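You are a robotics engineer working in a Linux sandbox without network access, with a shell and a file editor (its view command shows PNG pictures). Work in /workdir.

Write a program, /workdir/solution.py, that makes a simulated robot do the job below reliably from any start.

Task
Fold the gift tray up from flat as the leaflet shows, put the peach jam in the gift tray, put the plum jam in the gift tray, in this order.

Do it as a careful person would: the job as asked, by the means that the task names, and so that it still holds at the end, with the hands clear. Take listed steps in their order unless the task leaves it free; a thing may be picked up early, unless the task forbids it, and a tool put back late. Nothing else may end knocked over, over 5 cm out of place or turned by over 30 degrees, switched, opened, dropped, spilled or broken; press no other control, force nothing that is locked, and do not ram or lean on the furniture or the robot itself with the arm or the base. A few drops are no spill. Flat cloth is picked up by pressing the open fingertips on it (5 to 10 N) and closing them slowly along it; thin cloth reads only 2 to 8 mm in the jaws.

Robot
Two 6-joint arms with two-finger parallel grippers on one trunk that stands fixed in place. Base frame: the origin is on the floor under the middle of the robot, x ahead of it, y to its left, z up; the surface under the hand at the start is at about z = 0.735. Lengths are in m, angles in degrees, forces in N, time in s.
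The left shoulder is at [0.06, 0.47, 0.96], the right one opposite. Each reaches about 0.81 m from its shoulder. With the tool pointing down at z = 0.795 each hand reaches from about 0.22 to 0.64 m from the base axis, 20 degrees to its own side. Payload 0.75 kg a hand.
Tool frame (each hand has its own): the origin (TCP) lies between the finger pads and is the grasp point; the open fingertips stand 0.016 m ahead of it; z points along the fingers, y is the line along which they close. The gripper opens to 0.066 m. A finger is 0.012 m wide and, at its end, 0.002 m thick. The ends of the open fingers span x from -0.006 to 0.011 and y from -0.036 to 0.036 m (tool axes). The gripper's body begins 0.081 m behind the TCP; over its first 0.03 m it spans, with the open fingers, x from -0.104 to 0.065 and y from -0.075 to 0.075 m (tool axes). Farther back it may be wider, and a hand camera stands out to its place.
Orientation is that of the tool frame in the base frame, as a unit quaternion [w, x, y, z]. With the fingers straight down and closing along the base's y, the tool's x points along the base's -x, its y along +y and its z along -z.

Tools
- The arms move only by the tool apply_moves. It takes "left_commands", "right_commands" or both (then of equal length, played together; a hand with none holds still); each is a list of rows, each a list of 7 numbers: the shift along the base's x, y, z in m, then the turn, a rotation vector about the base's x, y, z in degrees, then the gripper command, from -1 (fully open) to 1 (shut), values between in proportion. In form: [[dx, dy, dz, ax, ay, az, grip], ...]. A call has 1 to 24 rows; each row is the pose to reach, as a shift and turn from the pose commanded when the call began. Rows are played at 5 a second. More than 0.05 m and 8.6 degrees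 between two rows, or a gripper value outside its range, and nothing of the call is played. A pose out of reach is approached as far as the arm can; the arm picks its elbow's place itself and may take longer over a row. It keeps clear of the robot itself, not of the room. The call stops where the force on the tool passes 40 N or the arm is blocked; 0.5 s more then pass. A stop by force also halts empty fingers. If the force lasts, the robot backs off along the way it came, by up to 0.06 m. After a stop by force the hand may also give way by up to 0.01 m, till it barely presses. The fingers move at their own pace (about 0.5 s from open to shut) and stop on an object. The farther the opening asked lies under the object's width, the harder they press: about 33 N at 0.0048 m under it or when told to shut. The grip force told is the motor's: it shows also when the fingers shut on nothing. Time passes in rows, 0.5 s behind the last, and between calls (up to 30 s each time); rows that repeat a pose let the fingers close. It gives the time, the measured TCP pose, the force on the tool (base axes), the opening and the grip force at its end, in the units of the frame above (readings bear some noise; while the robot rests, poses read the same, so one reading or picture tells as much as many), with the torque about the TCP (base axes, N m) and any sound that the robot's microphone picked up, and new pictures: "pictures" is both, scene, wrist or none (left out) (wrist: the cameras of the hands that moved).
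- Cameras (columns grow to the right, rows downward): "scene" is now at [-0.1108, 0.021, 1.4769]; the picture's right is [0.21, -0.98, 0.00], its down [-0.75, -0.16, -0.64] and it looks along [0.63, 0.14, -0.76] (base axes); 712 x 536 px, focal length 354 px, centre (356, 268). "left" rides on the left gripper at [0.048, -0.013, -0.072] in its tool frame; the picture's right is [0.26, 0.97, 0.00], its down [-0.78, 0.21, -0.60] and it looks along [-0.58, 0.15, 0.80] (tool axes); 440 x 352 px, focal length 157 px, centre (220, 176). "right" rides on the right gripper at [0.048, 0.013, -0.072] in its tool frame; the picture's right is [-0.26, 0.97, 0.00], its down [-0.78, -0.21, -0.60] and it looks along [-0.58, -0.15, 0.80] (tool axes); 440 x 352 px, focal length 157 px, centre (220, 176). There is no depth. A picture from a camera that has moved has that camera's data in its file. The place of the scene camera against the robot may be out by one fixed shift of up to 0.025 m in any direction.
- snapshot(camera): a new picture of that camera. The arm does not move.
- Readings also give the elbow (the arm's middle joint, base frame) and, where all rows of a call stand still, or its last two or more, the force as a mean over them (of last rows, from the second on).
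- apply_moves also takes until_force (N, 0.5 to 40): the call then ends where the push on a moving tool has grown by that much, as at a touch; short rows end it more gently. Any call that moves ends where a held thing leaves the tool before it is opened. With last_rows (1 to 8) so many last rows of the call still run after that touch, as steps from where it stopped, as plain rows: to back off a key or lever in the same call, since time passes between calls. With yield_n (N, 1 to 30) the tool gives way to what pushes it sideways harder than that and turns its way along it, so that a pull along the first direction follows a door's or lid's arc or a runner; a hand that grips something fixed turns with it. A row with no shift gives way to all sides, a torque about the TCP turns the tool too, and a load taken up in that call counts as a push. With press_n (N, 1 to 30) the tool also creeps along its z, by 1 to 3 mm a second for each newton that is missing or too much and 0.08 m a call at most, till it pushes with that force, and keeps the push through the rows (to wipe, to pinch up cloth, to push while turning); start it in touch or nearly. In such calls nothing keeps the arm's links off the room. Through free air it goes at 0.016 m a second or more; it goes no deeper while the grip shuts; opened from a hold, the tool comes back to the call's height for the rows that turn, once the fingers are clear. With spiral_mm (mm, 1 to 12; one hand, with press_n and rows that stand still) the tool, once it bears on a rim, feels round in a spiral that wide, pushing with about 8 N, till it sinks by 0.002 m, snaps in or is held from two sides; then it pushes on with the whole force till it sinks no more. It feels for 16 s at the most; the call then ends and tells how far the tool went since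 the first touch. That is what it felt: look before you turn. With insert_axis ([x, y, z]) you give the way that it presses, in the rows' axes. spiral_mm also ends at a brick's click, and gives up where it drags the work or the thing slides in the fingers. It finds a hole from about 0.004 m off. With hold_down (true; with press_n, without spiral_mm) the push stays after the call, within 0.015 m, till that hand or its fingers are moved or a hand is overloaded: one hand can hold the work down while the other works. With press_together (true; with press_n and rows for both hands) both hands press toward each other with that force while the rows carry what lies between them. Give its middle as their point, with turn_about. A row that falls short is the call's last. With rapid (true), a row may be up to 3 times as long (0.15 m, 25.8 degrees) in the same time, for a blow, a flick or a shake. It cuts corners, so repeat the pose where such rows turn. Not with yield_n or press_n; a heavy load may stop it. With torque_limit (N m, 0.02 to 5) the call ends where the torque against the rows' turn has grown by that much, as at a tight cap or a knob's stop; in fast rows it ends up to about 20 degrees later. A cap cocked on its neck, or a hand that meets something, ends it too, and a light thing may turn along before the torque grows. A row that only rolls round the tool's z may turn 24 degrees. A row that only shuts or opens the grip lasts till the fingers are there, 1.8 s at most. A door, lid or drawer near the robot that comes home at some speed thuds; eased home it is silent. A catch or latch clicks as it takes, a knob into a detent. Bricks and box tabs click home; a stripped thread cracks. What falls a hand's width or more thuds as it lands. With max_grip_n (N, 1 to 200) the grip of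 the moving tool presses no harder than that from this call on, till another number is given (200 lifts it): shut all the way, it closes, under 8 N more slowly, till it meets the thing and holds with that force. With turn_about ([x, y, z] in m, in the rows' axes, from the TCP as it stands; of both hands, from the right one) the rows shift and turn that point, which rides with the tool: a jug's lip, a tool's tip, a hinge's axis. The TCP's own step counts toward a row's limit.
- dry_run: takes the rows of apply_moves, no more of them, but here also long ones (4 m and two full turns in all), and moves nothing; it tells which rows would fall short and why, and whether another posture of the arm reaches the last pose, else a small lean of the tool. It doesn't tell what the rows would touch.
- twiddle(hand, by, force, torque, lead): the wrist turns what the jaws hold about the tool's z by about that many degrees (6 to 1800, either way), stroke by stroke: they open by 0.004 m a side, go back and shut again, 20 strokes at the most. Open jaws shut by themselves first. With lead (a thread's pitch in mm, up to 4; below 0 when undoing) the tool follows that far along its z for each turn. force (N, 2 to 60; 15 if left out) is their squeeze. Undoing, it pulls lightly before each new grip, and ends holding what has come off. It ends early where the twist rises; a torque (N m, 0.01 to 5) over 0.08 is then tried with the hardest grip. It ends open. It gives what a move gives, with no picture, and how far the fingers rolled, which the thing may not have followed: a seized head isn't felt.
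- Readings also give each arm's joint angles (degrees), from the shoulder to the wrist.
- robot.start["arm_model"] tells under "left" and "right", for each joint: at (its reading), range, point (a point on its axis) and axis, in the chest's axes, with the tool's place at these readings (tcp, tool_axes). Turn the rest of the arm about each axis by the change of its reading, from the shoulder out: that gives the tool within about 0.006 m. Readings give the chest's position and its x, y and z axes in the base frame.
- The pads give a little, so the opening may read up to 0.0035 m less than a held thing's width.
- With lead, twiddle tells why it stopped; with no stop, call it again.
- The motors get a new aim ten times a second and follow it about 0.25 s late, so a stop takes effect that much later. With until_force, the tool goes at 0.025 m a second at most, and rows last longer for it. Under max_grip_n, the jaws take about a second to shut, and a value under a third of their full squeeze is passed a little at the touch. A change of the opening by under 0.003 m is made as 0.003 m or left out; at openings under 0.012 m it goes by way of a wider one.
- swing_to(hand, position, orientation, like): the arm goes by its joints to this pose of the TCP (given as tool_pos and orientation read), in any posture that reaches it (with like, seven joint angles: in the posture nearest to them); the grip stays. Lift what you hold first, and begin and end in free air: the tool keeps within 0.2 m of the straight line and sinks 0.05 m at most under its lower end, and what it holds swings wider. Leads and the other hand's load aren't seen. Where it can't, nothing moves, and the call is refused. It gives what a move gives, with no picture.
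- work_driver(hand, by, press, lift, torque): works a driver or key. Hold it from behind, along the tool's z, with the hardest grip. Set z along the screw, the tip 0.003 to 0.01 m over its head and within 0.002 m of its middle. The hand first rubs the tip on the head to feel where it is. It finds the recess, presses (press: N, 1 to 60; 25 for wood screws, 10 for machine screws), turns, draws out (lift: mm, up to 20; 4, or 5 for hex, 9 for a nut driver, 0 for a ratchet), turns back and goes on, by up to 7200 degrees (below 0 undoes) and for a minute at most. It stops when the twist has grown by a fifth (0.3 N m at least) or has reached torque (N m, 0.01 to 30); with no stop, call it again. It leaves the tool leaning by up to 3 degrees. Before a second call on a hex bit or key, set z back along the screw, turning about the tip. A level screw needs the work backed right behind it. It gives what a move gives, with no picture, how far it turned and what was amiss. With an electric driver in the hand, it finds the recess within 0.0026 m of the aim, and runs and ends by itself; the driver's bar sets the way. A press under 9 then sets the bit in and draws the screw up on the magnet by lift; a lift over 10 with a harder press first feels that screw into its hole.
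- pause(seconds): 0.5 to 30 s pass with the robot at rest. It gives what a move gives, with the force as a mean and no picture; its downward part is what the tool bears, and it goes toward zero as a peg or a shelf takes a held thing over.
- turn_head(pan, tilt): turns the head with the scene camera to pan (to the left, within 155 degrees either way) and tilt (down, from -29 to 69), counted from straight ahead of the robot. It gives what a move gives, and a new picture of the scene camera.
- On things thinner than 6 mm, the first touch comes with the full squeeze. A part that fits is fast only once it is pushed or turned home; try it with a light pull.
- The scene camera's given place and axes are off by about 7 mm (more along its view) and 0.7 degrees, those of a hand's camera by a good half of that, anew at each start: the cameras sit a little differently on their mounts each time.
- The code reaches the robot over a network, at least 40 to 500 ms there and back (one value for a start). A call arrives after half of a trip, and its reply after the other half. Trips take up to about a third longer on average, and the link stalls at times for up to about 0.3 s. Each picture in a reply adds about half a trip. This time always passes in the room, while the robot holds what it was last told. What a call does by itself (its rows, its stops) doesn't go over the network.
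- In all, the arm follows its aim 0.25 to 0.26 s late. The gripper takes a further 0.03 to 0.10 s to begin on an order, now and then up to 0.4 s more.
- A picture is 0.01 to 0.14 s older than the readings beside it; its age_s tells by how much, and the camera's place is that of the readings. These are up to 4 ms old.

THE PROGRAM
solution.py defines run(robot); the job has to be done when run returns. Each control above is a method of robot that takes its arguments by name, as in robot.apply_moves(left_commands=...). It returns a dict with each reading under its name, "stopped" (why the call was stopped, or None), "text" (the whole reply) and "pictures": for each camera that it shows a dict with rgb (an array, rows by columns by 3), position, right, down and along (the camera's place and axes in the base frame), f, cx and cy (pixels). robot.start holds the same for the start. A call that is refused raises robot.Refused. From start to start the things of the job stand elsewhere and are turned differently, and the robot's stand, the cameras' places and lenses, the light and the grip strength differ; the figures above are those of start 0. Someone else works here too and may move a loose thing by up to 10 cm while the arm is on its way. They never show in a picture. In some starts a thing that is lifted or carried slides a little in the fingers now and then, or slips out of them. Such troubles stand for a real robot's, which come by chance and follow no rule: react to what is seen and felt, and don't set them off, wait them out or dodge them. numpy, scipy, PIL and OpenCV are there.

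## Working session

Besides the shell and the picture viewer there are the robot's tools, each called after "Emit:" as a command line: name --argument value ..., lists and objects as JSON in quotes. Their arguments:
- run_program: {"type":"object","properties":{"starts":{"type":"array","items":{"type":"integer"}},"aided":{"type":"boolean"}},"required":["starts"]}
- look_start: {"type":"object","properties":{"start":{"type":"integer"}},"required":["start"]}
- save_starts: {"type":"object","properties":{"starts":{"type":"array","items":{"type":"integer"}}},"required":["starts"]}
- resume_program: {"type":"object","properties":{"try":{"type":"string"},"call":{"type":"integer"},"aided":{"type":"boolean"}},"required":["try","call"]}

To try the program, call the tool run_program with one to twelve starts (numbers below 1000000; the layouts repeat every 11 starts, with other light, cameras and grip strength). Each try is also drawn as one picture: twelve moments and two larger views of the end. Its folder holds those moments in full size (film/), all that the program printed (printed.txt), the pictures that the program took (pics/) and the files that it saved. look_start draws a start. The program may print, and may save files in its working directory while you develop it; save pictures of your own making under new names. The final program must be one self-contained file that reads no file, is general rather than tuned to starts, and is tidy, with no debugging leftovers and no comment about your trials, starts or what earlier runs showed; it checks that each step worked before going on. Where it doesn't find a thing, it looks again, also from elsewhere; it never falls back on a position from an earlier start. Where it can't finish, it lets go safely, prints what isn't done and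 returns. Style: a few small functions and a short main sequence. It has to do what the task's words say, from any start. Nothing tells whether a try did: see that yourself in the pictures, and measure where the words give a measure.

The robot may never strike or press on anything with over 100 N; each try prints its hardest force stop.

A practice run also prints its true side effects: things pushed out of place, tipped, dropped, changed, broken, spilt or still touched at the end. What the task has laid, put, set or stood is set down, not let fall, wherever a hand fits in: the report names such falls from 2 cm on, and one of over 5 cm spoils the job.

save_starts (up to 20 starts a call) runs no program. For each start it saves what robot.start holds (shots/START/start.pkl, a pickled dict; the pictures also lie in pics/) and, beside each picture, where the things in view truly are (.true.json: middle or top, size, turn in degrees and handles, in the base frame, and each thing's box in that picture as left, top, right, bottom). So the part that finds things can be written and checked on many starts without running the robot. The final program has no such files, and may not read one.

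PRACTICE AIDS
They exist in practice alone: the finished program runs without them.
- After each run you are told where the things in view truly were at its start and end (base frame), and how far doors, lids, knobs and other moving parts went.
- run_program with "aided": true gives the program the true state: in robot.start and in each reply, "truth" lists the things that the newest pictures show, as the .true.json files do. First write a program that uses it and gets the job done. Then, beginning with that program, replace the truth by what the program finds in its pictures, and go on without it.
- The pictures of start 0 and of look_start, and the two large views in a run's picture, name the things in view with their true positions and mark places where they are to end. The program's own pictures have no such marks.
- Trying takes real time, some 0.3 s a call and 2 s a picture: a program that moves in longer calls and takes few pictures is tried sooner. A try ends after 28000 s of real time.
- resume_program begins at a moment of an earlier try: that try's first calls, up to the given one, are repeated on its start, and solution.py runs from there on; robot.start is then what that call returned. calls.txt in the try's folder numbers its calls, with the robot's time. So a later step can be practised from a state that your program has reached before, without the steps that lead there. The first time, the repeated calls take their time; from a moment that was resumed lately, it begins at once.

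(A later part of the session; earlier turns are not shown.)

```bash
cd /workdir; cat src/a_arm.py src/c_cell.py
```

```text
"""Fold the gift tray up from flat, then put the peach jam and the plum jam in it.

Lengths in the base frame are in m, those on the tray and between the jaws in mm; angles are in degrees.
"""
import re
from contextlib import suppress
from typing import NamedTuple

import cv2
import numpy as np
from numpy.linalg import norm
from scipy import ndimage
from scipy.optimize import least_squares
from scipy.spatial.transform import Rotation

TABLE = 0.735
UP = np.array([0.0, 0.0, 1.0])
DOWN = np.diag([-1.0, 1.0, -1.0])


class Trouble(Exception):
    """A step cannot go on as planned."""


# ---------------------------------------------------------------- geometry

def vec(*numbers):
    return np.array(numbers, float)


def wrap(angle, period=360):
    return (angle + period / 2) % period - period / 2


def cos_sin(angle):
    return np.cos(np.radians(angle)), np.sin(np.radians(angle))


def heading(angle):
    return vec(*cos_sin(angle), 0)


def bearing(direction):
    return np.degrees(np.arctan2(direction[1], direction[0]))


def turned(rotation_vector):
    return Rotation.from_rotvec(rotation_vector, degrees=True).as_matrix()


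def turn_between(old, new):
    return Rotation.from_matrix(new @ old.T).as_rotvec(degrees=True)


def hand_axes(look, toward=0.0, tilt=0.0):
    """A hand that points down, its camera facing heading `look`, its fingers tilted toward heading `toward`."""
    return turned(heading(toward - 90) * tilt) @ turned(UP * look) @ DOWN


# ---------------------------------------------------------------- arms

TIP = vec(0.003, 0, 0.016)                     # between the fingertips, in the tool frame
JOINTS = [0, 1, 3, 4, 5, 6]                    # the entries of a joint reading that move
SOFTNESS = vec(0.12, 0.17, 0.17, 1, 0.5, 1)    # degrees that each joint gives per N m
TRUNK_CLEARANCE = 0.25                         # from the base's axis to the fingertips
OPEN, SHUT = 66, 0


class Aim(NamedTuple):
    """Where the fingertips are to be, and with what force they are to push there."""
    tip: np.ndarray
    axes: np.ndarray
    jaws: float
    push: np.ndarray = vec(0, 0, 0)
    resting: bool = False

    def by(self, shift):
        return self._replace(tip=self.tip + shift, push=vec(0, 0, 0), resting=False)

    def raised(self, mm):
        return self.by(UP * mm / 1000)

    def opened(self, jaws):
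        return self._replace(jaws=jaws)

    def pushing(self, force):
        return self._replace(push=force)

    def leaning(self, newtons):
        return self._replace(push=-UP * newtons, resting=True)


class Row(NamedTuple):
    """An aim, the joints' angles and last directions there, and the pose that the motors are told for it."""
    aim: Aim
    joints: np.ndarray
    drift: np.ndarray
    position: np.ndarray
    axes: np.ndarray


class Chain:
    """The kinematics of one arm."""

    def __init__(self, model, chest):
        self.zero, self.limits, self.axes = (np.array(model[key])[JOINTS] for key in ("at", "range", "axis"))
        self.points, self.tcp = np.add(model["point"], chest)[JOINTS], np.add(model["tcp"], chest)
        self.tool = Rotation.from_matrix(np.transpose(model["tool_axes"])).as_matrix()

    def forward(self, joints):
        """The tool's place, its axes and the Jacobian."""
        axes, shift, lines = np.eye(3), np.zeros(3), []
        for axis, point, step in zip(self.axes, self.points, turned(self.axes * (joints - self.zero)[:, None])):
            lines.append((axes @ axis, axes @ point + shift))
            axes, shift = axes @ step, shift + axes @ (point - step @ point)
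        place, (spin, pivot) = axes @ self.tcp + shift, np.swapaxes(lines, 0, 1)
        return place, axes @ self.tool, np.c_[np.cross(spin, place - pivot), spin].T

    def inverse(self, place, axes, joints):
        for _ in range(100):
            at, at_axes, jacobian = self.forward(joints)
            miss = np.r_[place - at, np.radians(turn_between(at_axes, axes))]
            if abs(miss).max() < 1e-5:
                break
            step = np.degrees(np.linalg.solve(jacobian.T @ jacobian + 1e-5 * np.eye(6), jacobian.T @ miss))
            joints = np.clip(joints + step * min(1, 15 / abs(step).max()), *self.limits.T)
        if norm(miss) > 0.002:
            raise Trouble("a pose is out of reach")
        return joints


class Arm:
    """One arm, steered by its fingertips, with allowance for the joints' offsets, friction and softness."""

    def __init__(self, cell, name):
        self.cell, self.name, self.sign = cell, name, 1 if name == "left" else -1
        self.chain = Chain(cell.now["arm_model"][name], cell.now["chest position"])
        self.shoulder = self.chain.points[1]
        self.learnt = np.zeros((2, 6))
        self.row, self.in_step = self.row_here(OPEN), False

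    @property
    def aim(self):
        return self.row.aim

    @property
    def offsets(self):
        return self.cell.belief.mean[CAMERA[self.name]]

    def read(self, what):
        return self.cell.now[f"{self.name}_{what}"]

    def width(self):
        return 1000 * self.read("gripper_width")

    def read_pose(self):
        return np.array(self.read("tool_pos")), Rotation.from_quat(np.roll(self.read("orientation"), -1)).as_matrix()

    def read_joints(self):
        return self.chain.inverse(*self.read_pose(), np.array(self.read("joint angles"))[JOINTS])

    def aim_of(self, joints, jaws):
        place, axes, _ = self.chain.forward(joints)
        return Aim(place + axes @ TIP, axes, jaws)

    def row_here(self, jaws):
        joints = self.read_joints() + self.offsets
        return Row(self.aim_of(joints, jaws), joints, np.zeros(6), *self.read_pose())

    def correct(self, change):
        """Take up a change in the estimate of the joints' offsets."""
        joints = self.row.joints + change
        tip, axes = self.aim_of(joints, SHUT)[:2]
        self.row = self.row._replace(joints=joints, aim=self.aim._replace(tip=tip, axes=axes))

    def distance(self, point):
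        return norm((point - self.shoulder)[:2])

    def reaches(self, point, limit):
        return self.distance(point) < limit and norm(point[:2]) > TRUNK_CLEARANCE

    def posture(self, aim):
        """The joint angles for an aim, elbow up."""
        outward = bearing(aim.tip - 0.2 * aim.axes[:, 2] - self.shoulder)
        guess = vec(-self.sign * outward, 40, 80, 0, 60, wrap(self.sign * (bearing(-aim.axes[:, 0]) - outward)))
        return self.chain.inverse(aim.tip - aim.axes @ TIP, aim.axes, guess)

    def row_for(self, aim, last):
        joints = self.chain.inverse(aim.tip - aim.axes @ TIP, aim.axes, last.joints)
        drift = vec(0, 1, 0, 0, 0, 0) if aim.resting else np.clip(last.drift + 10 * (joints - last.joints), -1, 1)
        jacobian = self.chain.forward(joints)[2]
        rising = vec(-0.16, 0.25, 0.05, -0.2, -0.3, -0.2) + self.learnt[0]
        falling = vec(0.16, -0.5 - 6 * jacobian[2, 1], 0.95, 0.18, 0.22, 0.2) + self.learnt[1]
        lag = (rising * (1 + drift) + falling * (1 - drift)) / 2
        give = SOFTNESS * (jacobian.T @ np.r_[aim.push, np.cross(aim.axes @ TIP, aim.push)])
        return Row(aim, joints, drift, *self.chain.forward(joints - self.offsets - lag + give)[:2])

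    def plan(self, aims, step):
        """For each aim, the rows that lead to it in a straight line."""
        row, legs = self.row, []
        for aim in aims:
            start, rows = row.aim, []
            shift, turn, push = aim.tip - start.tip, turn_between(start.axes, aim.axes), aim.push - start.push
            count = int(max(norm(shift) / step, norm(turn) / max(5, 250 * step), norm(push) / 6) + 0.999) or 1
            for t in np.arange(1, count + 1) / count:
                last, row = row, self.row_for(aim._replace(
                    tip=start.tip + t * shift, axes=turned(t * turn) @ start.axes, push=start.push + t * push), row)
                jump, twist = row.position - last.position, turn_between(last.axes, row.axes)
                if norm(jump) > 0.048 or norm(twist) > 8.4:
                    rows.append(row._replace(position=last.position + jump / 2, axes=turned(twist / 2) @ last.axes))
                rows.append(row)
            legs.append(rows)
        return legs

    def commands(self, rows):
        return [np.r_[row.position - self.row.position, turn_between(self.row.axes, row.axes),
                      1 - row.aim.jaws / 33].tolist() for row in rows]

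    def swing(self, row):
        """Tell the motors a row's pose outright; later rows count from it."""
        orientation = np.roll(Rotation.from_matrix(row.axes).as_quat(), 1)
        self.cell.call("swing_to", hand=self.name, position=row.position.tolist(), orientation=orientation.tolist(),
                       like=np.insert(row.joints, 2, 0).tolist())
        self.row, self.in_step = row, True

    def start_over(self):
        """The robot has changed the pose that the motors are told; count from the measured one for now."""
        self.row, self.in_step = self.row_here(self.aim.jaws), False

    def astray(self):
        return norm(self.row_here(SHUT).aim.tip - self.aim.tip) > 0.02

    def move(self, *aims, step=0.02, **options):
        self.cell.play({self: aims}, step, **options)

    def fly(self, *aims, step=0.02, **options):
        """Move through free air, and learn from the miss how far the joints lag."""
        self.move(*aims, step=step, **options)
        miss = self.read_joints() + self.offsets - self.row.joints
        if self.in_step and abs(miss).max() < 2:
            gain = vec(0.2, 0.4, 0.4, 0.15, 0.15, 0.15) * [self.row.drift > 0.99, self.row.drift < -0.99]
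            self.learnt += gain * miss.clip(-0.6, 0.6)

    def brace(self, force):
        """Push on what the fingertips rest on, and make up for what the force reading falls short."""
        self.move(*[self.aim.pushing(force)] * 2)
        self.move(*[self.aim.pushing(force + np.clip(force + self.read("wrist_force"), -7, 7))] * 2)

    def travel(self, aim, height=0.125, **options):
        """Go to an aim over everything on the table."""
        start, end = (a.by(UP * max(0, TABLE + height - a.tip[2])) for a in (self.aim, aim))
        first, last = self.row.joints, self.posture(end)
        count = int(abs(last - first).max() / 30) + 1
        between = [aim._replace(tip=start.tip + t * (end.tip - start.tip),
                                axes=self.chain.forward(first + t * (last - first))[1])
                   for t in np.arange(1, count) / count]
        if not self.in_step:
            self.move(start, **options)
            self.swing(self.row)
        self.fly(start, *between, end, aim, step=0.03, **options)

    def parked(self):
        return Aim(self.shoulder + vec(0.3, -0.05 * self.sign, 0.02), hand_axes(0), OPEN)

    def swing_home(self):
        self.swing(self.row_for(self.parked(), self.row._replace(joints=self.posture(self.parked()))))


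# ---------------------------------------------------------------- the robot

HEAD_POSES = (8, 52), (-18, 52), (32, 48), (8, 64)


class Cell:
    """The robot's latest readings, its arms, and what it believes about the tray."""

    def __init__(self, robot):
        self.robot, self.now, self.belief = robot, robot.start, Belief()
        self.left, self.right = self.arms = Arm(self, "left"), Arm(self, "right")
        self.mounts = {arm.name: [find_mount(self.now["pictures"][arm.name], arm)] for arm in self.arms}
        self.jars, self.head, self.clicks = {}, None, 0
        self.creased = set()                   # the long walls that have been folded far enough to stay up
        self.tries = dict.fromkeys(END, 5)     # how often each end may still be pressed till its tabs click
        self.setbacks = 0                      # how often in a row a folding step has broken off

    def other(self, arm):
        return self.right if arm is self.left else self.left

    def call(self, name, **arguments):
        try:
            reply = getattr(self.robot, name)(**arguments)
        except self.robot.Refused as refusal:
            raise Trouble(str(refusal)) from None
        if "left_tool_pos" in reply:
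            self.now = reply
        self.clicks += reply["text"].count("click")
        return reply

    def play(self, aims, step=0.02, carrying=False, **options):
        """Lead one arm, or both in step, through their aims."""
        rows = {arm: [] for arm in aims}
        for legs in zip(*(arm.plan(way, step) for arm, way in aims.items())):
            for arm, leg in zip(aims, legs):
                rows[arm] += leg + leg[-1:] * (max(map(len, legs)) - len(leg))
        while any(rows.values()):
            commands = {f"{arm.name}_commands": arm.commands(rows[arm][:24]) for arm in rows}
            reply = self.call("apply_moves", **commands, **options)
            stop = reply["stopped"] or ("out of reach" in reply["text"] and "a pose is out of reach")
            where = re.search(r"stopped in row (\d+)", reply["text"])
            played = int(where[1]) if where else 24
            for arm in rows:
                arm.row, arm.in_step = rows[arm][:played][-1], arm.in_step and "press_n" not in options
                del rows[arm][:played - bool(stop)]
            if any(arm.aim.resting and arm.astray() for arm in self.arms if arm not in rows):
                stop = "the hand that held the tray down has backed off"
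            if stop:
                self.take_stop(stop, harmless="left the tool" in stop and not carrying)

    def take_stop(self, stop, harmless):
        planned = [arm.row for arm in self.arms]
        for arm in self.arms:
            arm.start_over()
        if not harmless:
            raise Trouble(stop)
        for arm, row in zip(self.arms, planned):
            arm.swing(row)

    def wait(self, seconds):
        self.call("pause", seconds=seconds)

    def let_go(self):
        """Free both hands and draw them back along their fingers, the one that holds the work down last."""
        for arm in sorted(self.arms, key=lambda arm: arm.aim.resting):
            if arm.aim.tip[2] < TABLE + 0.12:
                free = arm.aim.raised(0).opened(max(arm.aim.jaws, min(OPEN, arm.width() + 20) * (arm.width() > 1)))
                back = free.by(-0.04 * free.axes[:, 2])
                arm.move(free, free, back, back.raised(40), max_grip_n=200)

    def park(self, *arms):
        for arm in arms:
            if norm(arm.aim.tip - arm.parked().tip) > 0.03:
                arm.travel(arm.parked())

    def turn_head(self, pose):
        if pose != self.head:
            self.call("turn_head", pan=pose[0], tilt=pose[1])
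            self.belief.loosen(CAMERA["scene"], [0.002] * 3 + [0.3] * 3)
            self.head = pose

    def view(self, arm=None):
        """A new picture from an arm's camera, or from the scene camera."""
        name = arm.name if arm else "scene"
        view = self.call("snapshot", camera=name)["pictures"][name]
        if arm:
            if arm.width() > OPEN - 1 and len(self.mounts[name]) < 2:
                self.mounts[name].append(find_mount(view, arm))
            (place, axes), mount = arm.read_pose(), min(self.mounts[name], key=lambda mount: norm(mount[:3]))
            view = displaced(view, np.r_[axes @ mount[:3], axes @ mount[3:]])
            view.update(tcp=place, jacobian=arm.chain.forward(arm.read_joints())[2],
                        rgb=view["rgb"] * ~finger_mask(view, arm)[..., None])
        distance = norm(view["position"] - vec(*self.belief.mean[:2], TABLE)) if arm else 0.9
        return dict(view, name=name, pixel_area=(100 * distance / view["f"]) ** 2, **colour_maps(view["rgb"]))

    def learn(self, method, *views):
        """Run one of the belief's methods, and pass on to the arms what it tells of their offsets."""
        before = [arm.offsets.copy() for arm in self.arms]
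        worked = method(*views)
        for arm, offsets in zip(self.arms, before):
            arm.correct(arm.offsets - offsets)
        return worked

    def without_jars(self, view):
        camera, rgb = corrected(view, self.belief.mean), view["rgb"].copy()
        for top in self.jars.values():
            rgb[jar_mask(camera, top, -0.006, JAR_HEIGHT + 0.006, JAR_RADIUS + 0.008)] = 0
        return dict(view, rgb=rgb, **colour_maps(rgb))

    def look(self, *arms):
        """Look at the tray with the scene camera and these arms' cameras."""
        self.belief.loosen(POSE, (0.004, 0.004, 1.6))
        for arm in arms:
            self.belief.loosen(CAMERA[arm.name], [0.1] * 3 + [0.4] * 3)
        if not self.learn(self.belief.update, [self.without_jars(self.view(arm)) for arm in (None, *arms)]):
            raise Trouble("the tray is not as expected")

    def find_tray(self):
        self.park(*self.arms)
        for pose in HEAD_POSES:
            self.turn_head(pose)
            if self.learn(self.belief.search, self.without_jars(self.view())):
                return
            self.belief.doubt_creases()
        raise Trouble("the tray is not to be seen")
```

```bash
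cd /workdir; cat src/d_fold.py
```

```text
# ---------------------------------------------------------------- folding

# Where the tray is to lie for each long wall and for the ends, within the arms' reach and clear of the jars;
# then how far off that it may be.
WALL_POSES = {-1: ((0.42, -0.058, 0), (0.022, 0.032, 9)), 1: ((0.405, -0.093, 0), (0.02, 0.018, 9))}
ENDS_POSE, ENDS_RANGE = (0.345, -0.1, -90), ((0.345, -0.075, -90), (0.017, 0.045, 8))
RAISE_Y = -0.125    # where the left hand can get under an end flap, clear of the jars
ROLL_Y = -0.05      # where either hand can lean in over an end

# The inner fingertip's way (outward, up, lean, jaws, force) as it rolls a straight end flap in, or a curled one.
STRAIGHT_ROLL = ((112, 82, 35, 52, 0), (88, 82, 35, 60, 0), (68, 77, 35, 60, 0), (55, 66, 34, 58, 2),
                 (49, 53, 30, 56, 4), (50, 41, 24, 51, 5), (56, 30, 17, 43, 5), (60, 22, 6, 40, 4), (64, 13, -6, 37, 3))
CURLED_ROLL = ((112, 74, 35, 40, 0), (92, 72, 36, 60, 0), (64, 68, 38, 58, 0), (57, 61, 35, 48, 2),
               (57, 51, 28, 44, 4), (58, 36, 18, 40, 5), (60, 24, 6, 37, 4), (64, 13, -6, 37, 3))


class Side:
    """The side of the tray that faces an arm. Places are (outward, ahead, up) in mm from the tray's middle."""

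    def __init__(self, arm, shift=0):
        x, y, yaw = arm.cell.belief.mean[POSE]
        self.middle, self.yaw, self.sign = vec(x, y, TABLE) + shift, wrap(yaw, 90), arm.sign
        self.out = heading(self.yaw + 90 * self.sign)

    def place(self, out, ahead, up):
        return self.middle + (out * self.out + ahead * heading(self.yaw) + up * UP) / 1000

    def hand(self, out, ahead, up, jaws, look, tilt, toward=90):
        """The camera faces `look` and the fingers tilt `toward`, both in degrees from ahead round to this side."""
        axes = hand_axes(self.yaw + self.sign * look, self.yaw + self.sign * toward, tilt)
        return Aim(self.place(out, ahead, up), axes, jaws)

    def outer(self, out, ahead, up, lean, jaws):
        """The hand leans outward and closes across the side; its outer fingertip is at the place."""
        c, s = cos_sin(lean)
        return self.hand(out - c * jaws / 2, ahead, up + s * jaws / 2, jaws, 0, -lean)

    def inner(self, out, ahead, up, lean, jaws):
        """The same for the inner fingertip."""
        return self.outer(out, ahead, up, lean, -jaws).opened(jaws)

    def over_wall(self, ahead, up, jaws):
        """The other hand, set to grip a long wall while this side's end is folded."""
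        return self.hand(-30, ahead, up, jaws, -90, 20)


def approach(cell, *aims):
    """Bring the hands to where a step begins, and see from there that it is still the right step."""
    step, place = next_step(cell), cell.belief.mean[:2].copy()
    for arm, aim in aims:
        arm.travel(aim)
    cell.look(*(arm for arm, _ in aims))
    if next_step(cell) != step or norm(cell.belief.mean[:2] - place) > 0.03:
        raise Trouble("the tray has changed")


def reaching(arm, place, up, most_tilt):
    """The shut fingers `up` mm over a place on the table, tilted away from the shoulder to reach far."""
    tip = vec(*place[:2], TABLE + up / 1000)
    outward = bearing(tip - arm.shoulder)
    return Aim(tip, hand_axes(outward, outward, np.interp(arm.distance(tip), (0.47, 0.67), (0, most_tilt))), SHUT)


def drag_tray(cell, goal, along=0):
    """Draw the tray back within reach, by a fingertip that presses on its floor `along` mm from the middle."""
    arm = cell.left if cell.belief.mean[1] > 0 else cell.right

    def finger(pose, up):
        return reaching(arm, pose[:2] + along / 1000 * heading(cell.belief.mean[2])[:2], up, 30)

    cell.park(cell.other(arm))
    approach(cell, (arm, finger(cell.belief.mean, 90).opened(OPEN)))
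    start, end = finger(cell.belief.mean, 4), finger(goal, 4)
    cell.belief.expect(POSE, [*goal[:2], cell.belief.mean[2]], (0.015, 0.015, 10))
    arm.fly(*[start.raised(86)] * 3, start.raised(16))
    arm.move(start, start.leaning(0), start.leaning(8), end.leaning(8), end.leaning(0), step=0.008)
    arm.move(end.raised(86))
    cell.find_tray()


def shove_blank(cell, goal):
    """Turn and push the flat blank by two fingertips in opposite notches of its outline."""
    state, arms = cell.belief.mean, cell.arms
    state[2] = wrap(state[2], 180)
    sense = 1 if state[2] < 0 else -1

    def pin(arm, pose, gap, up):
        notch = (54 + gap) * heading(pose[2] + 90) - sense * (142 + gap) * heading(pose[2])
        return reaching(arm, pose[:2] + arm.sign * notch[:2] / 1000, up, 40)

    if norm(state[:2] - goal[:2]) > 0.12 or not all(arm.reaches(pin(arm, state, 16, 0).tip, 0.715) for arm in arms):
        return drag_tray(cell, goal)
    cell.park(*arms)
    approach(cell, *((arm, pin(arm, state, 16, 80).opened(OPEN)) for arm in arms))
    start = cell.belief.mean[POSE]
    end = goal + np.r_[np.clip(goal[:2] - start[:2], -0.007, 0.007), 5 * sense]
    poses = np.linspace(start, end, int(max(abs(end - start) / (0.006, 0.006, 2))) + 2)[1:]
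    cell.belief.expect(POSE, goal, (0.012, 0.012, 6))
    cell.play({arm: [pin(arm, start, 16, up) for up in (80, 80, 20, 5)] for arm in arms})
    cell.play({arm: [pin(arm, start, 16, 5)] * 4 + [pin(arm, pose, 9, 5) for pose in poses] for arm in arms}, press_n=2)
    cell.play({arm: [pin(arm, end, 14, 25), pin(arm, end, 16, 85)] for arm in arms})
    cell.look(*arms)
    if abs(start[2]) > 30 and cell.left.distance(cell.belief.mean[POSE]) > cell.left.distance(goal) + 0.012:
        shove_blank(cell, goal)    # a long turn can leave the blank too far out for the left hand to hold it down


def carry_tray(cell, goal):
    """Lift the tray a little by a standing wall, and set it down in another pose."""
    state = cell.belief.mean
    side = -1 if state[WALL[-1]] > STANDING else 1
    arm, flip = cell.right if side < 0 else cell.left, 180 * (state[2] < -105)

    def grip(pose, up):
        tip = vec(*pose[:2], TABLE) + (57 * side * heading(pose[2] + 90) + up * UP) / 1000
        return Aim(tip, hand_axes(pose[2] + flip), SHUT)

    if not arm.reaches(grip(state, 0).tip, 0.58) and norm(state[:2] - goal[:2]) > 0.025:
        return drag_tray(cell, goal)
    cell.park(cell.other(arm))
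    approach(cell, (arm, grip(state, 90).opened(40)))
    start = cell.belief.mean[POSE]
    way = goal - start
    poses = [start + way * (t ** 3, t ** 3, t) + vec(0.02 * np.sin(np.pi * t), 0, 0)
             for t in np.linspace(0, 1, int(max(abs(way) / (0.02, 0.02, 5))) + 2)]
    grip_wall(arm, grip(start, 25), side * heading(start[2] + 90))
    cell.belief.expect([*POSE, WALL[side]], [*goal, 89], (0.01, 0.01, 4, 4))
    arm.move(*(grip(pose, 40) for pose in poses), grip(goal, 25), carrying=True)
    release_wall(arm)
    cell.look(arm)


def pry_wall(cell, arm):
    """Press a fingertip against a lying wall's edge and draw it up by friction, as far as it will follow."""
    holder, side, crease = cell.other(arm), Side(arm), WALL[arm.sign]
    lean, grip = (12, 10) if cell.belief.mean[crease] < 3 else (20, 8)
    inward, down = -1.5 * grip * side.out, -6 * UP
    cell.belief.expect(crease, 15, 8, WALL_GUESSES)
    arm.fly(*(side.outer(116, -15, up, lean, 60) for up in (50, 25)), max_grip_n=200)
    arm.fly(side.outer(116, -15, 10, lean, 60))
    touch = side.outer(116, -15, 2, lean, 60)
    arm.move(touch, touch.leaning(6), step=0.008)
    holder.brace(9 * side.out - 22 * UP)
    arm.move(arm.aim.opened(SHUT), max_grip_n=4)
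    jaws = arm.width()

    def edge(angle):
        c, s = cos_sin(angle)
        return side.outer(56.5 + 53.5 * c, -15, 2 + 53.5 * s, lean, jaws).opened(SHUT).pushing(inward)

    arm.move(*[edge(0).leaning(0).pushing(inward + down)] * 2, max_grip_n=grip)
    for first, last in (3, 22), (22, 26), (26, 32), (32, 55), (55, 55):
        arm.move(*map(edge, np.linspace(first, last, 10)))
        if arm.width() < 2:
            break
    free = arm.aim.opened(OPEN)
    arm.move(free.by(0.004 * side.out), free.by(0.02 * side.out), free.by(0.04 * side.out).raised(10), max_grip_n=200)
    arm.fly(side.outer(135, -15, 65, 20, 60))
    holder.move(holder.aim.leaning(12))


def overfold_wall(cell, arm, last):
    """Fold a wall far past upright and press it down there, so that it springs back to stand."""
    side, crease = Side(arm), WALL[arm.sign]
    first = cell.belief.mean[crease]
    c, s = cos_sin(first)

    def finger(out, up):
        return side.outer(56.5 + out, 25, up, 38, SHUT)

    def behind(angle):
        c, s = cos_sin(angle)
        return finger(44.5 * c + 4 * s, 1.5 + 44.5 * s - 4 * c)

    cell.belief.expect(crease, 88, 6, WALL_GUESSES)
    cell.belief.expect([EAR[end, arm.sign] for end in END], -22, 12)
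    arm.fly(finger(53.5 * c + 22, 53.5 * s + 32), finger(53.5 * c + 22, 53.5 * s + 12),
            finger(53.5 * c + 14, max(4, min(53.5 * s - 16, 42 * s))))
    arm.move(*map(behind, np.linspace(first + 15, 140, int((140 - first) / 6))),
             *(behind(angle).pushing(-15 * UP) for angle in (144, last)), step=0.012)
    cell.wait(6)
    arm.move(*map(behind, np.linspace(last, 70, 9)), finger(45, 50), finger(60, 80), step=0.012)
    arm.fly(side.outer(135, -15, 85, 20, 60))


def grip_wall(arm, grip, outward):
    """Take a long wall, which may lean outward, between the jaws; that sets it upright."""
    around = grip.by(0.005 * outward).opened(40)
    arm.fly(around.raised(65), around)
    arm.move(grip.opened(40), grip, max_grip_n=25)
    if arm.width() < 0.8:
        raise Trouble("a long wall was missed")


def release_wall(arm):
    free = arm.aim._replace(push=0 * UP)
    arm.move(free, free.opened(34), free.opened(34), max_grip_n=200)
    arm.move(arm.aim.raised(65))


def floor_pin(side):
    return side.hand(-8, -15, 4.5, SHUT, -70, 24, 68)


def pin_floor(holder, side):
    press = floor_pin(side)
    holder.fly(press.raised(85), press.raised(22))
    holder.move(press, press.leaning(0), press.leaning(12), press.leaning(12))


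def scoop_wall(cell, arm):
    """Lift the blank by its standing wall, lay the other wall's edge on a slanted finger, and sweep that wall up."""
    holder, side = cell.other(arm), Side(arm)
    grip_wall(holder, side.hand(-57, 0, 25, SHUT, 0, 0), -side.out)
    cell.belief.loosen(POSE, (0.004, 0.004, 2))
    cell.belief.expect([WALL[arm.sign], WALL[-arm.sign]], (30, 77), 6)
    cell.belief.expect(WALL[arm.sign], 30, 6, WALL_GUESSES)
    holder.move(holder.aim.raised(12), side.hand(-62, 0, 65, SHUT, 0, 16), carrying=True)
    arm.fly(*(side.outer(122, 25, up, 40, 60) for up in (70, 30, 5)))
    arm.move(side.outer(92, 25, 5, 40, 60), step=0.01)
    holder.move(side.hand(-59, 0, 26, SHUT, 0, 8), step=0.008, carrying=True)
    release_wall(holder)
    pin_floor(holder, side)
    sweep = (88, 18, 35), (80, 30, 30), (66, 40, 25)
    arm.move(*(side.outer(out, 25, up, lean, 60) for out, up, lean in sweep), step=0.005)
    cell.wait(1)
    arm.move(side.outer(86, 25, 31, 30, 60), side.outer(120, 25, 35, 30, 60), side.outer(135, 25, 65, 20, 60))
    cell.look(arm)


def fold_wall(cell, arm):
    holder, crease, side = cell.other(arm), WALL[arm.sign], Side(arm)
    scoop = cell.belief.mean[crease] < PRIED and cell.belief.mean[WALL[-arm.sign]] > STANDING
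    approach(cell, (arm, side.outer(125, -15, 75, 12, 60)),
             (holder, side.hand(-62, 0, 90, 40, 0, 0) if scoop else floor_pin(side).raised(85)))
    if scoop:
        scoop_wall(cell, arm)
    else:
        pin_floor(holder, Side(arm))
        for _ in range(5):
            if cell.belief.mean[crease] < PRIED:
                pry_wall(cell, arm)
                cell.look(arm)
    if cell.belief.mean[crease] < PRIED:
        raise Trouble("a long wall stays down")
    for last in 155, 156, 158:
        overfold_wall(cell, arm, last)
        cell.look(arm)
        if cell.belief.mean[crease] > UPRIGHT:
            break
    cell.creased.add(arm.sign)
    holder.move(holder.aim.leaning(0), holder.aim.raised(85))


def fold_ear(cell, arm, side, wall):
    """Swing an ear far in with the shut fingers and hold it there, so that it springs back to lie across the end."""

    def behind(angle, gap=7, up=25):
        c, s = cos_sin(angle)
        return side.outer(90 + 40 * c + gap * s, wall * (56.5 - 40 * s + gap * c), up, 20, SHUT)

    cell.belief.doubt(EAR[-arm.sign, wall], EAR_GUESSES)
    cell.belief.loosen(WALL[wall], 5)
    arm.fly(behind(-40, 26, 75), behind(-40, 26, 30))
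    arm.move(*map(behind, np.linspace(-35, 140, 20)))
    cell.belief.expect(EAR[-arm.sign, wall], 80, 4, EAR_GUESSES)
    cell.wait(4)
    arm.move(*map(behind, np.linspace(140, 75, 5)), behind(65), behind(65, up=75))


def fold_ears(cell, arm):
    """Fold in the ears of one end, while the other hand's open fingers hold the floor down and the walls apart."""
    holder = cell.other(arm)

    def prop(up, jaws):
        return Side(arm).hand(-12, 0, up, jaws, -90, 22)

    approach(cell, (arm, Side(arm).outer(150, -98, 85, 20, SHUT)), (holder, prop(90, 40)))
    side, press = Side(arm), prop(4.5, OPEN)
    holder.fly(prop(90, 40), prop(20, 40))
    holder.move(*[press.raised(8)] * 3, press, press.leaning(0), press.leaning(10), press.leaning(10))
    for wall in -1, 1:
        if cell.belief.mean[EAR[-arm.sign, wall]] < STANDING:
            fold_ear(cell, arm, side, wall)
    free = press.raised(6)
    holder.move(press.leaning(0), free, free, *[free.opened(30)] * 3, free.raised(79).opened(30))
    cell.belief.loosen(POSE, (0.005, 0.005, 2))
    cell.look(*cell.arms)


def slide_tray(cell, holder, y):
    """Slide the held tray sideways, and hold it down there."""
    shift, held = vec(0, y - cell.belief.mean[1], 0), holder.aim
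    if norm(shift) > 0.012:
        cell.belief.expect(1, y, 0.003)
        holder.move(held.leaning(0), held.raised(3), held.raised(3).by(shift), held.by(shift), carrying=True)
    holder.move(holder.aim.leaning(0), holder.aim.leaning(14))


def raise_flap(cell, arm):
    """Lift the tray, slip a finger under the flat end flap, and sweep it up over the ears."""
    holder, side = cell.other(arm), Side(arm)
    held = holder.aim.raised(0)

    def finger(out, up, lean=32, jaws=OPEN):
        return side.outer(out, -12, up, lean, jaws)

    def under(angle):
        (c, s), radius = cos_sin(angle), np.interp(angle, (0, 30, 90), (102, 94, 86))
        return finger(94 + radius * c, radius * s, np.interp(angle, (30, 90), (32, 24)))

    cell.belief.expect(END[-arm.sign], FLAP_RAISED, 6, FLAP_GUESSES)
    holder.move(held.raised(30 if closed(cell, arm.sign) else 40), carrying=True)
    arm.fly(finger(222, 70), finger(222, 30), finger(220, 11))
    arm.move(finger(195, 11))
    holder.move(held, held.leaning(14), carrying=True)
    arm.move(*map(under, np.arange(8, 93, 7)), step=0.014)
    cell.wait(2)
    arm.move(finger(80, 85, 26, 58), finger(66, 79, 28, 52), step=0.005)
    cell.wait(2)
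    arm.move(finger(100, 85, 24, 60), finger(145, 90, 20), finger(165, 128, 20))


def roll_flap(cell, arm):
    """Push the raised flap up, over and down into the tray, then pinch it against the outer wall."""
    side, creases = Side(arm), END[-arm.sign]
    slopes = np.cumsum(cell.belief.mean[creases])
    reach, height = np.array(cos_sin(slopes)) @ (53.2, 6.7, 51) + (93.2, 1.5)
    way, level = CURLED_ROLL if slopes[2] > 115 else STRAIGHT_ROLL, np.clip(height - 10, 74, 82)
    cell.belief.expect(creases, FLAP_LOCKED, 4, FLAP_GUESSES)
    above = side.inner(max(reach, 135) + 14, 0, 120, 35, 14)
    arm.fly(above, above, above.raised(level - 120))
    arm.move(*(side.inner(out, 0, min(up, level), lean, jaws).pushing(-force * UP)
               for out, up, lean, jaws, force in way), step=0.012)
    arm.move(*(side.outer(103.5, 0, 17, -12, jaws).pushing(-3 * UP) for jaws in (36, 36, 32, 28, 24, 21, 18, 17)))


def seat_tabs(cell, arm, pinch):
    """Squeeze the doubled end wall to bring the tabs over their slots, then stroke it downward in a lighter pinch."""
    side = Side(arm)
    arm.move(side.hand(90, 0, max(20, 1000 * (arm.aim.tip[2] - TABLE)), 18, 0, 3), side.hand(90, 0, 26, 18, 0, 0))
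    arm.move(*[arm.aim.opened(SHUT)] * 3, max_grip_n=18)
    arm.move(*[arm.aim.opened(13)] * 2, *[arm.aim] * 4, max_grip_n=pinch)
    arm.move(*(side.hand(90, 0, up, SHUT, 0, 0).leaning(1.3 * pinch) for up in (24, 20, 20, 16, 16, 12, 12)))
    arm.move(*[arm.aim.raised(0).opened(24)] * 2, max_grip_n=200)


def press_ridge(arm):
    top = Side(arm).hand(88, 0, 56, SHUT, 90, 0)
    arm.fly(arm.aim.raised(65), top.raised(23), top.raised(8))
    arm.move(top, top.leaning(0), *[top.leaning(14)] * 3, top.leaning(0), top.raised(25))


def fold_end(cell, arm):
    holder, end = cell.other(arm), -arm.sign
    if not raised(cell, end):
        for wall in WALL:
            cell.belief.doubt(EAR[end, wall], EAR_GUESSES)
    approach(cell, (arm, Side(arm).outer(222, -12, 75, 32, OPEN)), (holder, Side(arm).over_wall(-62, 90, 40)))
    side, clicks = Side(arm), cell.clicks
    for wall in (-1,) if closed(cell, end) or closed(cell, -end) else (1, -1):
        grip_wall(holder, side.over_wall(56.5 * wall, 25, SHUT), wall * heading(side.yaw))
        cell.belief.expect(WALL[wall], 89, 3)
        if wall > 0:
            release_wall(holder)
    if not raised(cell, end):
        if arm is cell.left:
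            slide_tray(cell, holder, RAISE_Y)
        raise_flap(cell, arm)
    arm.fly(Side(arm, vec(0, ROLL_Y - cell.belief.mean[1], 0)).inner(165, 0, 122, 35, 60))
    slide_tray(cell, holder, ROLL_Y)
    cell.look(arm)
    if not raised(cell, end):
        raise Trouble("an end flap stays down")
    if closed(cell, end):
        arm.fly(Side(arm).hand(90, 0, 85, 30, 0, 0), Side(arm).hand(90, 0, 26, 30, 0, 0))
    else:
        roll_flap(cell, arm)
    try:
        for pinch in 6, 8, 5:
            if cell.clicks == clicks:
                seat_tabs(cell, arm, pinch)
        press_ridge(arm)
    finally:
        cell.tries[end] = cell.tries[end] - 1 if cell.clicks == clicks else 0
    arm.fly(Side(arm).outer(170, -12, 90, 25, 40))
    release_wall(holder)
    cell.look(*cell.arms)


def raised(cell, end):
    outer, top, _ = cell.belief.mean[END[end]]
    return outer + top > 48


def closed(cell, end):
    outer, top, inner = cell.belief.mean[END[end]]
    return outer > 78 and top + inner > 150


def next_step(cell):
    """What the leaflet asks for next, and with which arm or to which pose; None once the tray is folded."""
    state = cell.belief.mean

    def near(pose, tolerance):
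        return cell.setbacks < 3 and (abs(state[POSE] - pose) < tolerance).all()

    for arm in cell.right, cell.left:
        if state[WALL[arm.sign]] < STANDING or arm.sign not in cell.creased:
            pose, tolerance = WALL_POSES[arm.sign]
            if near(pose, tolerance):
                return fold_wall, arm
            return carry_tray if max(state[WALL[1]], state[WALL[-1]]) > STANDING else shove_blank, pose
    steps = [(fold_ears, arm) for arm in (cell.right, cell.left)
             if not closed(cell, -arm.sign) and min(state[EAR[-arm.sign, wall]] for wall in WALL) < STANDING]
    steps += [(fold_end, arm) for arm in (cell.left, cell.right)
              if not closed(cell, -arm.sign) or cell.tries[-arm.sign] > 0]
    if not steps:
        return None
    return steps[0] if near(*ENDS_RANGE) else (carry_tray, ENDS_POSE)


def fold_tray(cell):
    cell.find_tray()
    for _ in range(20):
        if not (step := next_step(cell)):
            return
        cell.setbacks += 1
        step[0](cell, *step[1:])
        cell.setbacks = 0
    raise Trouble("the tray does not come together")
```

```bash
cd /workdir; cat src/e_jar.py src/f_main.py
```

```text
# ---------------------------------------------------------------- the jars

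JAR_RADIUS, JAR_HEIGHT, BOARD = 0.025, 0.071, 0.012
GRIP_DEPTH = 0.032                     # how far under the lid's top the fingertips go
JAMS = "peach", "plum"
PACKING_PLACE = 0.35, -0.03


def jar_maps(view):
    """Where a picture shows gold lid, either jam, white label or nothing clear, judged against the table's colour."""
    logs = np.log(cv2.GaussianBlur(view["rgb"].astype("f4"), (0, 0), 0.7) + 6)
    places = back_project(view, pixel_grid(view), TABLE)
    wood = (abs(places[..., :2] - (0.45, 0.05)) < (0.22, 0.35)).all(-1) & (view["vote"] < 0)
    if wood.sum() < 200:
        raise Trouble("the table is not in view")
    red, green, blue = np.moveaxis(logs - np.median(logs[wood], 0), 2, 0)
    warm, yellow = red - green, green - blue
    glare = logs[..., 1] > max(np.percentile(logs[..., 1], 99.8) - 0.03, np.log(222))
    bleached = np.interp(logs[..., 0], np.log([175, 250]), (0, 1))
    orange = (warm > 0.08 - 0.19 * bleached) & (warm < 0.65) & (yellow > 0.23 - 0.18 * bleached) & (green > -1.3)
    lid = (0.35 * yellow - warm > 0.09) & (warm < 0.08 - 0.07 * bleached) & (yellow > -0.2) & (green > -1.5)
    lid |= glare & (logs @ (1, -1, 0) < 0.05) & (logs @ (0, 1, -1) > 0.09)
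    gold = ndimage.binary_opening(lid, iterations=2)
    lid |= ndimage.binary_propagation(gold, mask=glare)
    shine = ndimage.binary_propagation(gold, mask=lid | ((warm < -0.1) & (green > 0.2))) & ~lid
    purple = (warm > 0.03) & (np.minimum(warm, 0.44) + yellow < -0.12) & (green < -0.45)
    return dict(lid=lid + 0.5 * shine, peach=orange, plum=purple,
                label=(warm < -0.08) & (yellow < -0.2) & (green > -0.6), unclear=(red < -1.3) | glare)


def jar_mask(view, top, upper, lower, radius=JAR_RADIUS):
    """The pixels of a standing jar between two depths under its top."""
    ring = np.array([top + radius * heading(angle) for angle in range(0, 360, 15)])
    return hull_mask(view, np.r_[ring - upper * UP, ring - lower * UP])


def spot_jar(view, kind, rises=(BOARD / 2,)):
    """The middle of the lid of that standing jar in a picture, or None; it stands one of `rises` over the table."""
    maps = jar_maps(view)
    lid_vote = np.where(maps["lid"], maps["lid"] - 0.6 * maps["peach"], np.where(maps["unclear"], 0, -1))
    body_vote = np.where(maps[kind] | maps["label"], 1, np.where(maps["unclear"] + maps["lid"], 0, -1))

    def parts(top):
        return jar_mask(view, top, 0, 0), jar_mask(view, top, 0.012, 0.05) & ~jar_mask(view, top, 0, 0.012)

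    def score(top):
        lid, body = parts(top)
        return lid_vote[lid].sum() + 0.5 * body_vote[body].sum()

    inward = ndimage.gaussian_filter(ndimage.distance_transform_edt(ndimage.binary_closing(maps["lid"] == 1)), 1)
    labels, count = ndimage.label((inward > 1.5) & (inward == ndimage.maximum_filter(inward, 9)))
    found = []
    for middle in ndimage.center_of_mass(labels > 0, labels, range(1, count + 1)):
        tops = [back_project(view, np.array(middle[::-1]), TABLE + rise + JAR_HEIGHT) for rise in rises]
        lid = parts(tops[0])[0]
        if (abs(tops[0][:2] - (0.47, 0.05)) < (0.28, 0.45)).all() and maps["lid"][lid].sum() > 0.3 * lid.sum() > 0:
            top = max((climb(score, top, vec(0.004, 0.004, 0)) for top in tops), key=score)
            lid, body = parts(top)
            own, other = (maps[name][body].sum() for name in sorted(JAMS, key=kind.__ne__))
            if maps["lid"][lid].mean() > 0.42 and own > max(other, 0.03 * body.sum(), (body_vote[body] < 0).sum() / 8):
                found.append((lid_vote[lid].mean() + 0.5 * body_vote[body].mean(), *top))
    return np.array(max(found)[1:]) if found else None


def jar_aim(arm, top, tilt, above=0, jaws=OPEN):
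    """The fingers round a jar, tilted away from the shoulder to reach far."""
    outward = bearing(top - arm.shoulder)
    return Aim(top + 0.004 * heading(outward) - GRIP_DEPTH * UP, hand_axes(outward, outward, tilt), jaws).raised(above)


def note_jars(cell, arm=None):
    view = corrected(cell.view(arm), cell.belief.mean)
    cell.jars.update({kind: top for kind in JAMS if (top := spot_jar(view, kind)) is not None})


def find_jar(cell, kind):
    """Look for a jar with the scene camera, and failing that with the hand's camera from above."""
    cell.park(*cell.arms)
    cell.jars.pop(kind, None)
    for pose in HEAD_POSES:
        if kind not in cell.jars:
            cell.turn_head(pose)
            note_jars(cell)
    for place in (0.45, 0.3), (0.4, 0.1), (0.55, 0.2), (0.35, -0.05):
        if kind not in cell.jars:
            cell.left.travel(jar_aim(cell.left, vec(*place, TABLE + 0.23), 20))
            note_jars(cell, cell.left)
    if kind not in cell.jars:
        raise Trouble(f"the {kind} jam is not to be seen")
    cell.find_tray()
    return cell.jars[kind]


def on_tray(cell, top):
    """How far along and across the tray a jar stands, in mm."""
    x, y, yaw = cell.belief.mean[POSE]
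    return 1000 * ((top - vec(x, y, 0)) @ turned(UP * yaw))[:2]


def in_tray(cell, top):
    return (abs(on_tray(cell, top)) < (70, 40)).all()


def packed(cell, kind):
    return kind in cell.jars and in_tray(cell, cell.jars[kind])


def free_spot(cell, kind):
    """Where a jar's top is to be: at the tray's far end from the hand, or else clear of the jar that is in it."""
    x, y, yaw = cell.belief.mean[POSE]
    along = 38
    for other in JAMS:
        if other != kind and packed(cell, other):
            taken = on_tray(cell, cell.jars[other])[0]
            along = np.copysign(np.clip(66 - abs(taken), 38, 56), -taken)
    return vec(x, y, TABLE + CARD + JAR_HEIGHT) + along / 1000 * heading(yaw)


def holds_jar(arm):
    return arm.aim.jaws == SHUT and arm.width() > 35


def look_at_jar(cell, kind, top, tilt):
    """Where the hand's camera shows a jar that is expected at `top`."""
    arm = cell.left
    for back, above in (0.02, 65), (0.05, 110), (-0.01, 130):
        arm.travel(jar_aim(arm, top, tilt, above).by(-back * heading(bearing(top - arm.shoulder))))
        seen = spot_jar(corrected(cell.view(arm), cell.belief.mean), kind, (0, BOARD / 2, BOARD))
        if seen is not None:
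            return seen
    raise Trouble(f"the {kind} jam is gone")


def pick_jar(cell, kind, top):
    """Look at a jar from close by and grip it; the result is the hand's tilt."""
    arm = cell.left
    for _ in range(4):
        tilt = np.interp(max(arm.distance(top), arm.distance(free_spot(cell, kind))), (0.63, 0.72), (20, 42))
        before, top = top, look_at_jar(cell, kind, top, tilt)
        if norm(top - before) < 0.015:
            break
    arm.fly(jar_aim(arm, top, tilt, 50), jar_aim(arm, top, tilt))
    arm.move(*[arm.aim.opened(SHUT)] * 3, max_grip_n=200)
    if not holds_jar(arm):
        raise Trouble(f"the {kind} jam was missed")
    return tilt


def set_down(arm, aim):
    """Lower the held jar straight down till it bears, and let go of it if that is where it should stand."""
    arm.move(aim.raised(80), carrying=True)
    if not holds_jar(arm):
        raise Trouble("the jar has slipped out")
    arm.move(*[arm.aim] * 40, press_n=3, insert_axis=[0, 0, -1], carrying=True)
    if arm.row_here(SHUT).aim.tip[2] > aim.tip[2] + 0.035:
        arm.start_over()
        raise Trouble("something is in the jar's way")
    free = arm.aim.opened(64)
    arm.move(*[free] * 3)
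    arm.move(free.raised(20), free.raised(70))


def put_back(arm, grip):
    """Set a jar that is still in the hand down where it was taken from."""
    for _ in range(3):
        if holds_jar(arm):
            with suppress(Trouble):
                arm.travel(grip.raised(80), height=0.135, carrying=True)
                set_down(arm, grip)


def pack_jar(cell, kind):
    arm = cell.left
    top = find_jar(cell, kind)
    if in_tray(cell, top):
        return
    if not arm.reaches(free_spot(cell, kind), 0.67):
        drag_tray(cell, PACKING_PLACE, on_tray(cell, free_spot(cell, kind))[0])
        top = find_jar(cell, kind)
    tilt, grip = pick_jar(cell, kind, top), arm.aim
    try:
        arm.travel(jar_aim(arm, free_spot(cell, kind), tilt, 80, SHUT), height=0.135, carrying=True)
        cell.jars[kind] = arm.aim.tip + GRIP_DEPTH * UP
        cell.look(arm)
        set_down(arm, jar_aim(arm, free_spot(cell, kind), tilt, 0, SHUT))
    finally:
        cell.jars.pop(kind, None)
        put_back(arm, grip)
    if not in_tray(cell, find_jar(cell, kind)):
        raise Trouble(f"the {kind} jam is not in the tray")

# ---------------------------------------------------------------- the job

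def attempt(cell, task, *arguments):
    """Do a task, beginning anew with the hands clear after any trouble."""
    for _ in range(15):
        try:
            task(cell, *arguments)
            return True
        except Trouble as trouble:
            print("Beginning anew:", trouble)
            with suppress(Trouble):
                cell.let_go()
    return False


def report(cell, folded):
    """Tell what the last pictures show to be left of the job."""
    undone = [] if folded and all(closed(cell, end) for end in END) else ["fold the gift tray"]
    undone += [f"put the {kind} jam in the tray" for kind in JAMS if not packed(cell, kind)]
    print("Not done: " + "; ".join(undone) if undone else "All done.")


def run(robot):
    cell = Cell(robot)
    with suppress(Trouble):
        for arm in cell.arms:
            arm.swing_home()
    folded = attempt(cell, fold_tray)
    if folded and attempt(cell, pack_jar, "peach"):
        attempt(cell, pack_jar, "plum")
    with suppress(Trouble):
        cell.park(*cell.arms)
    report(cell, folded)
```

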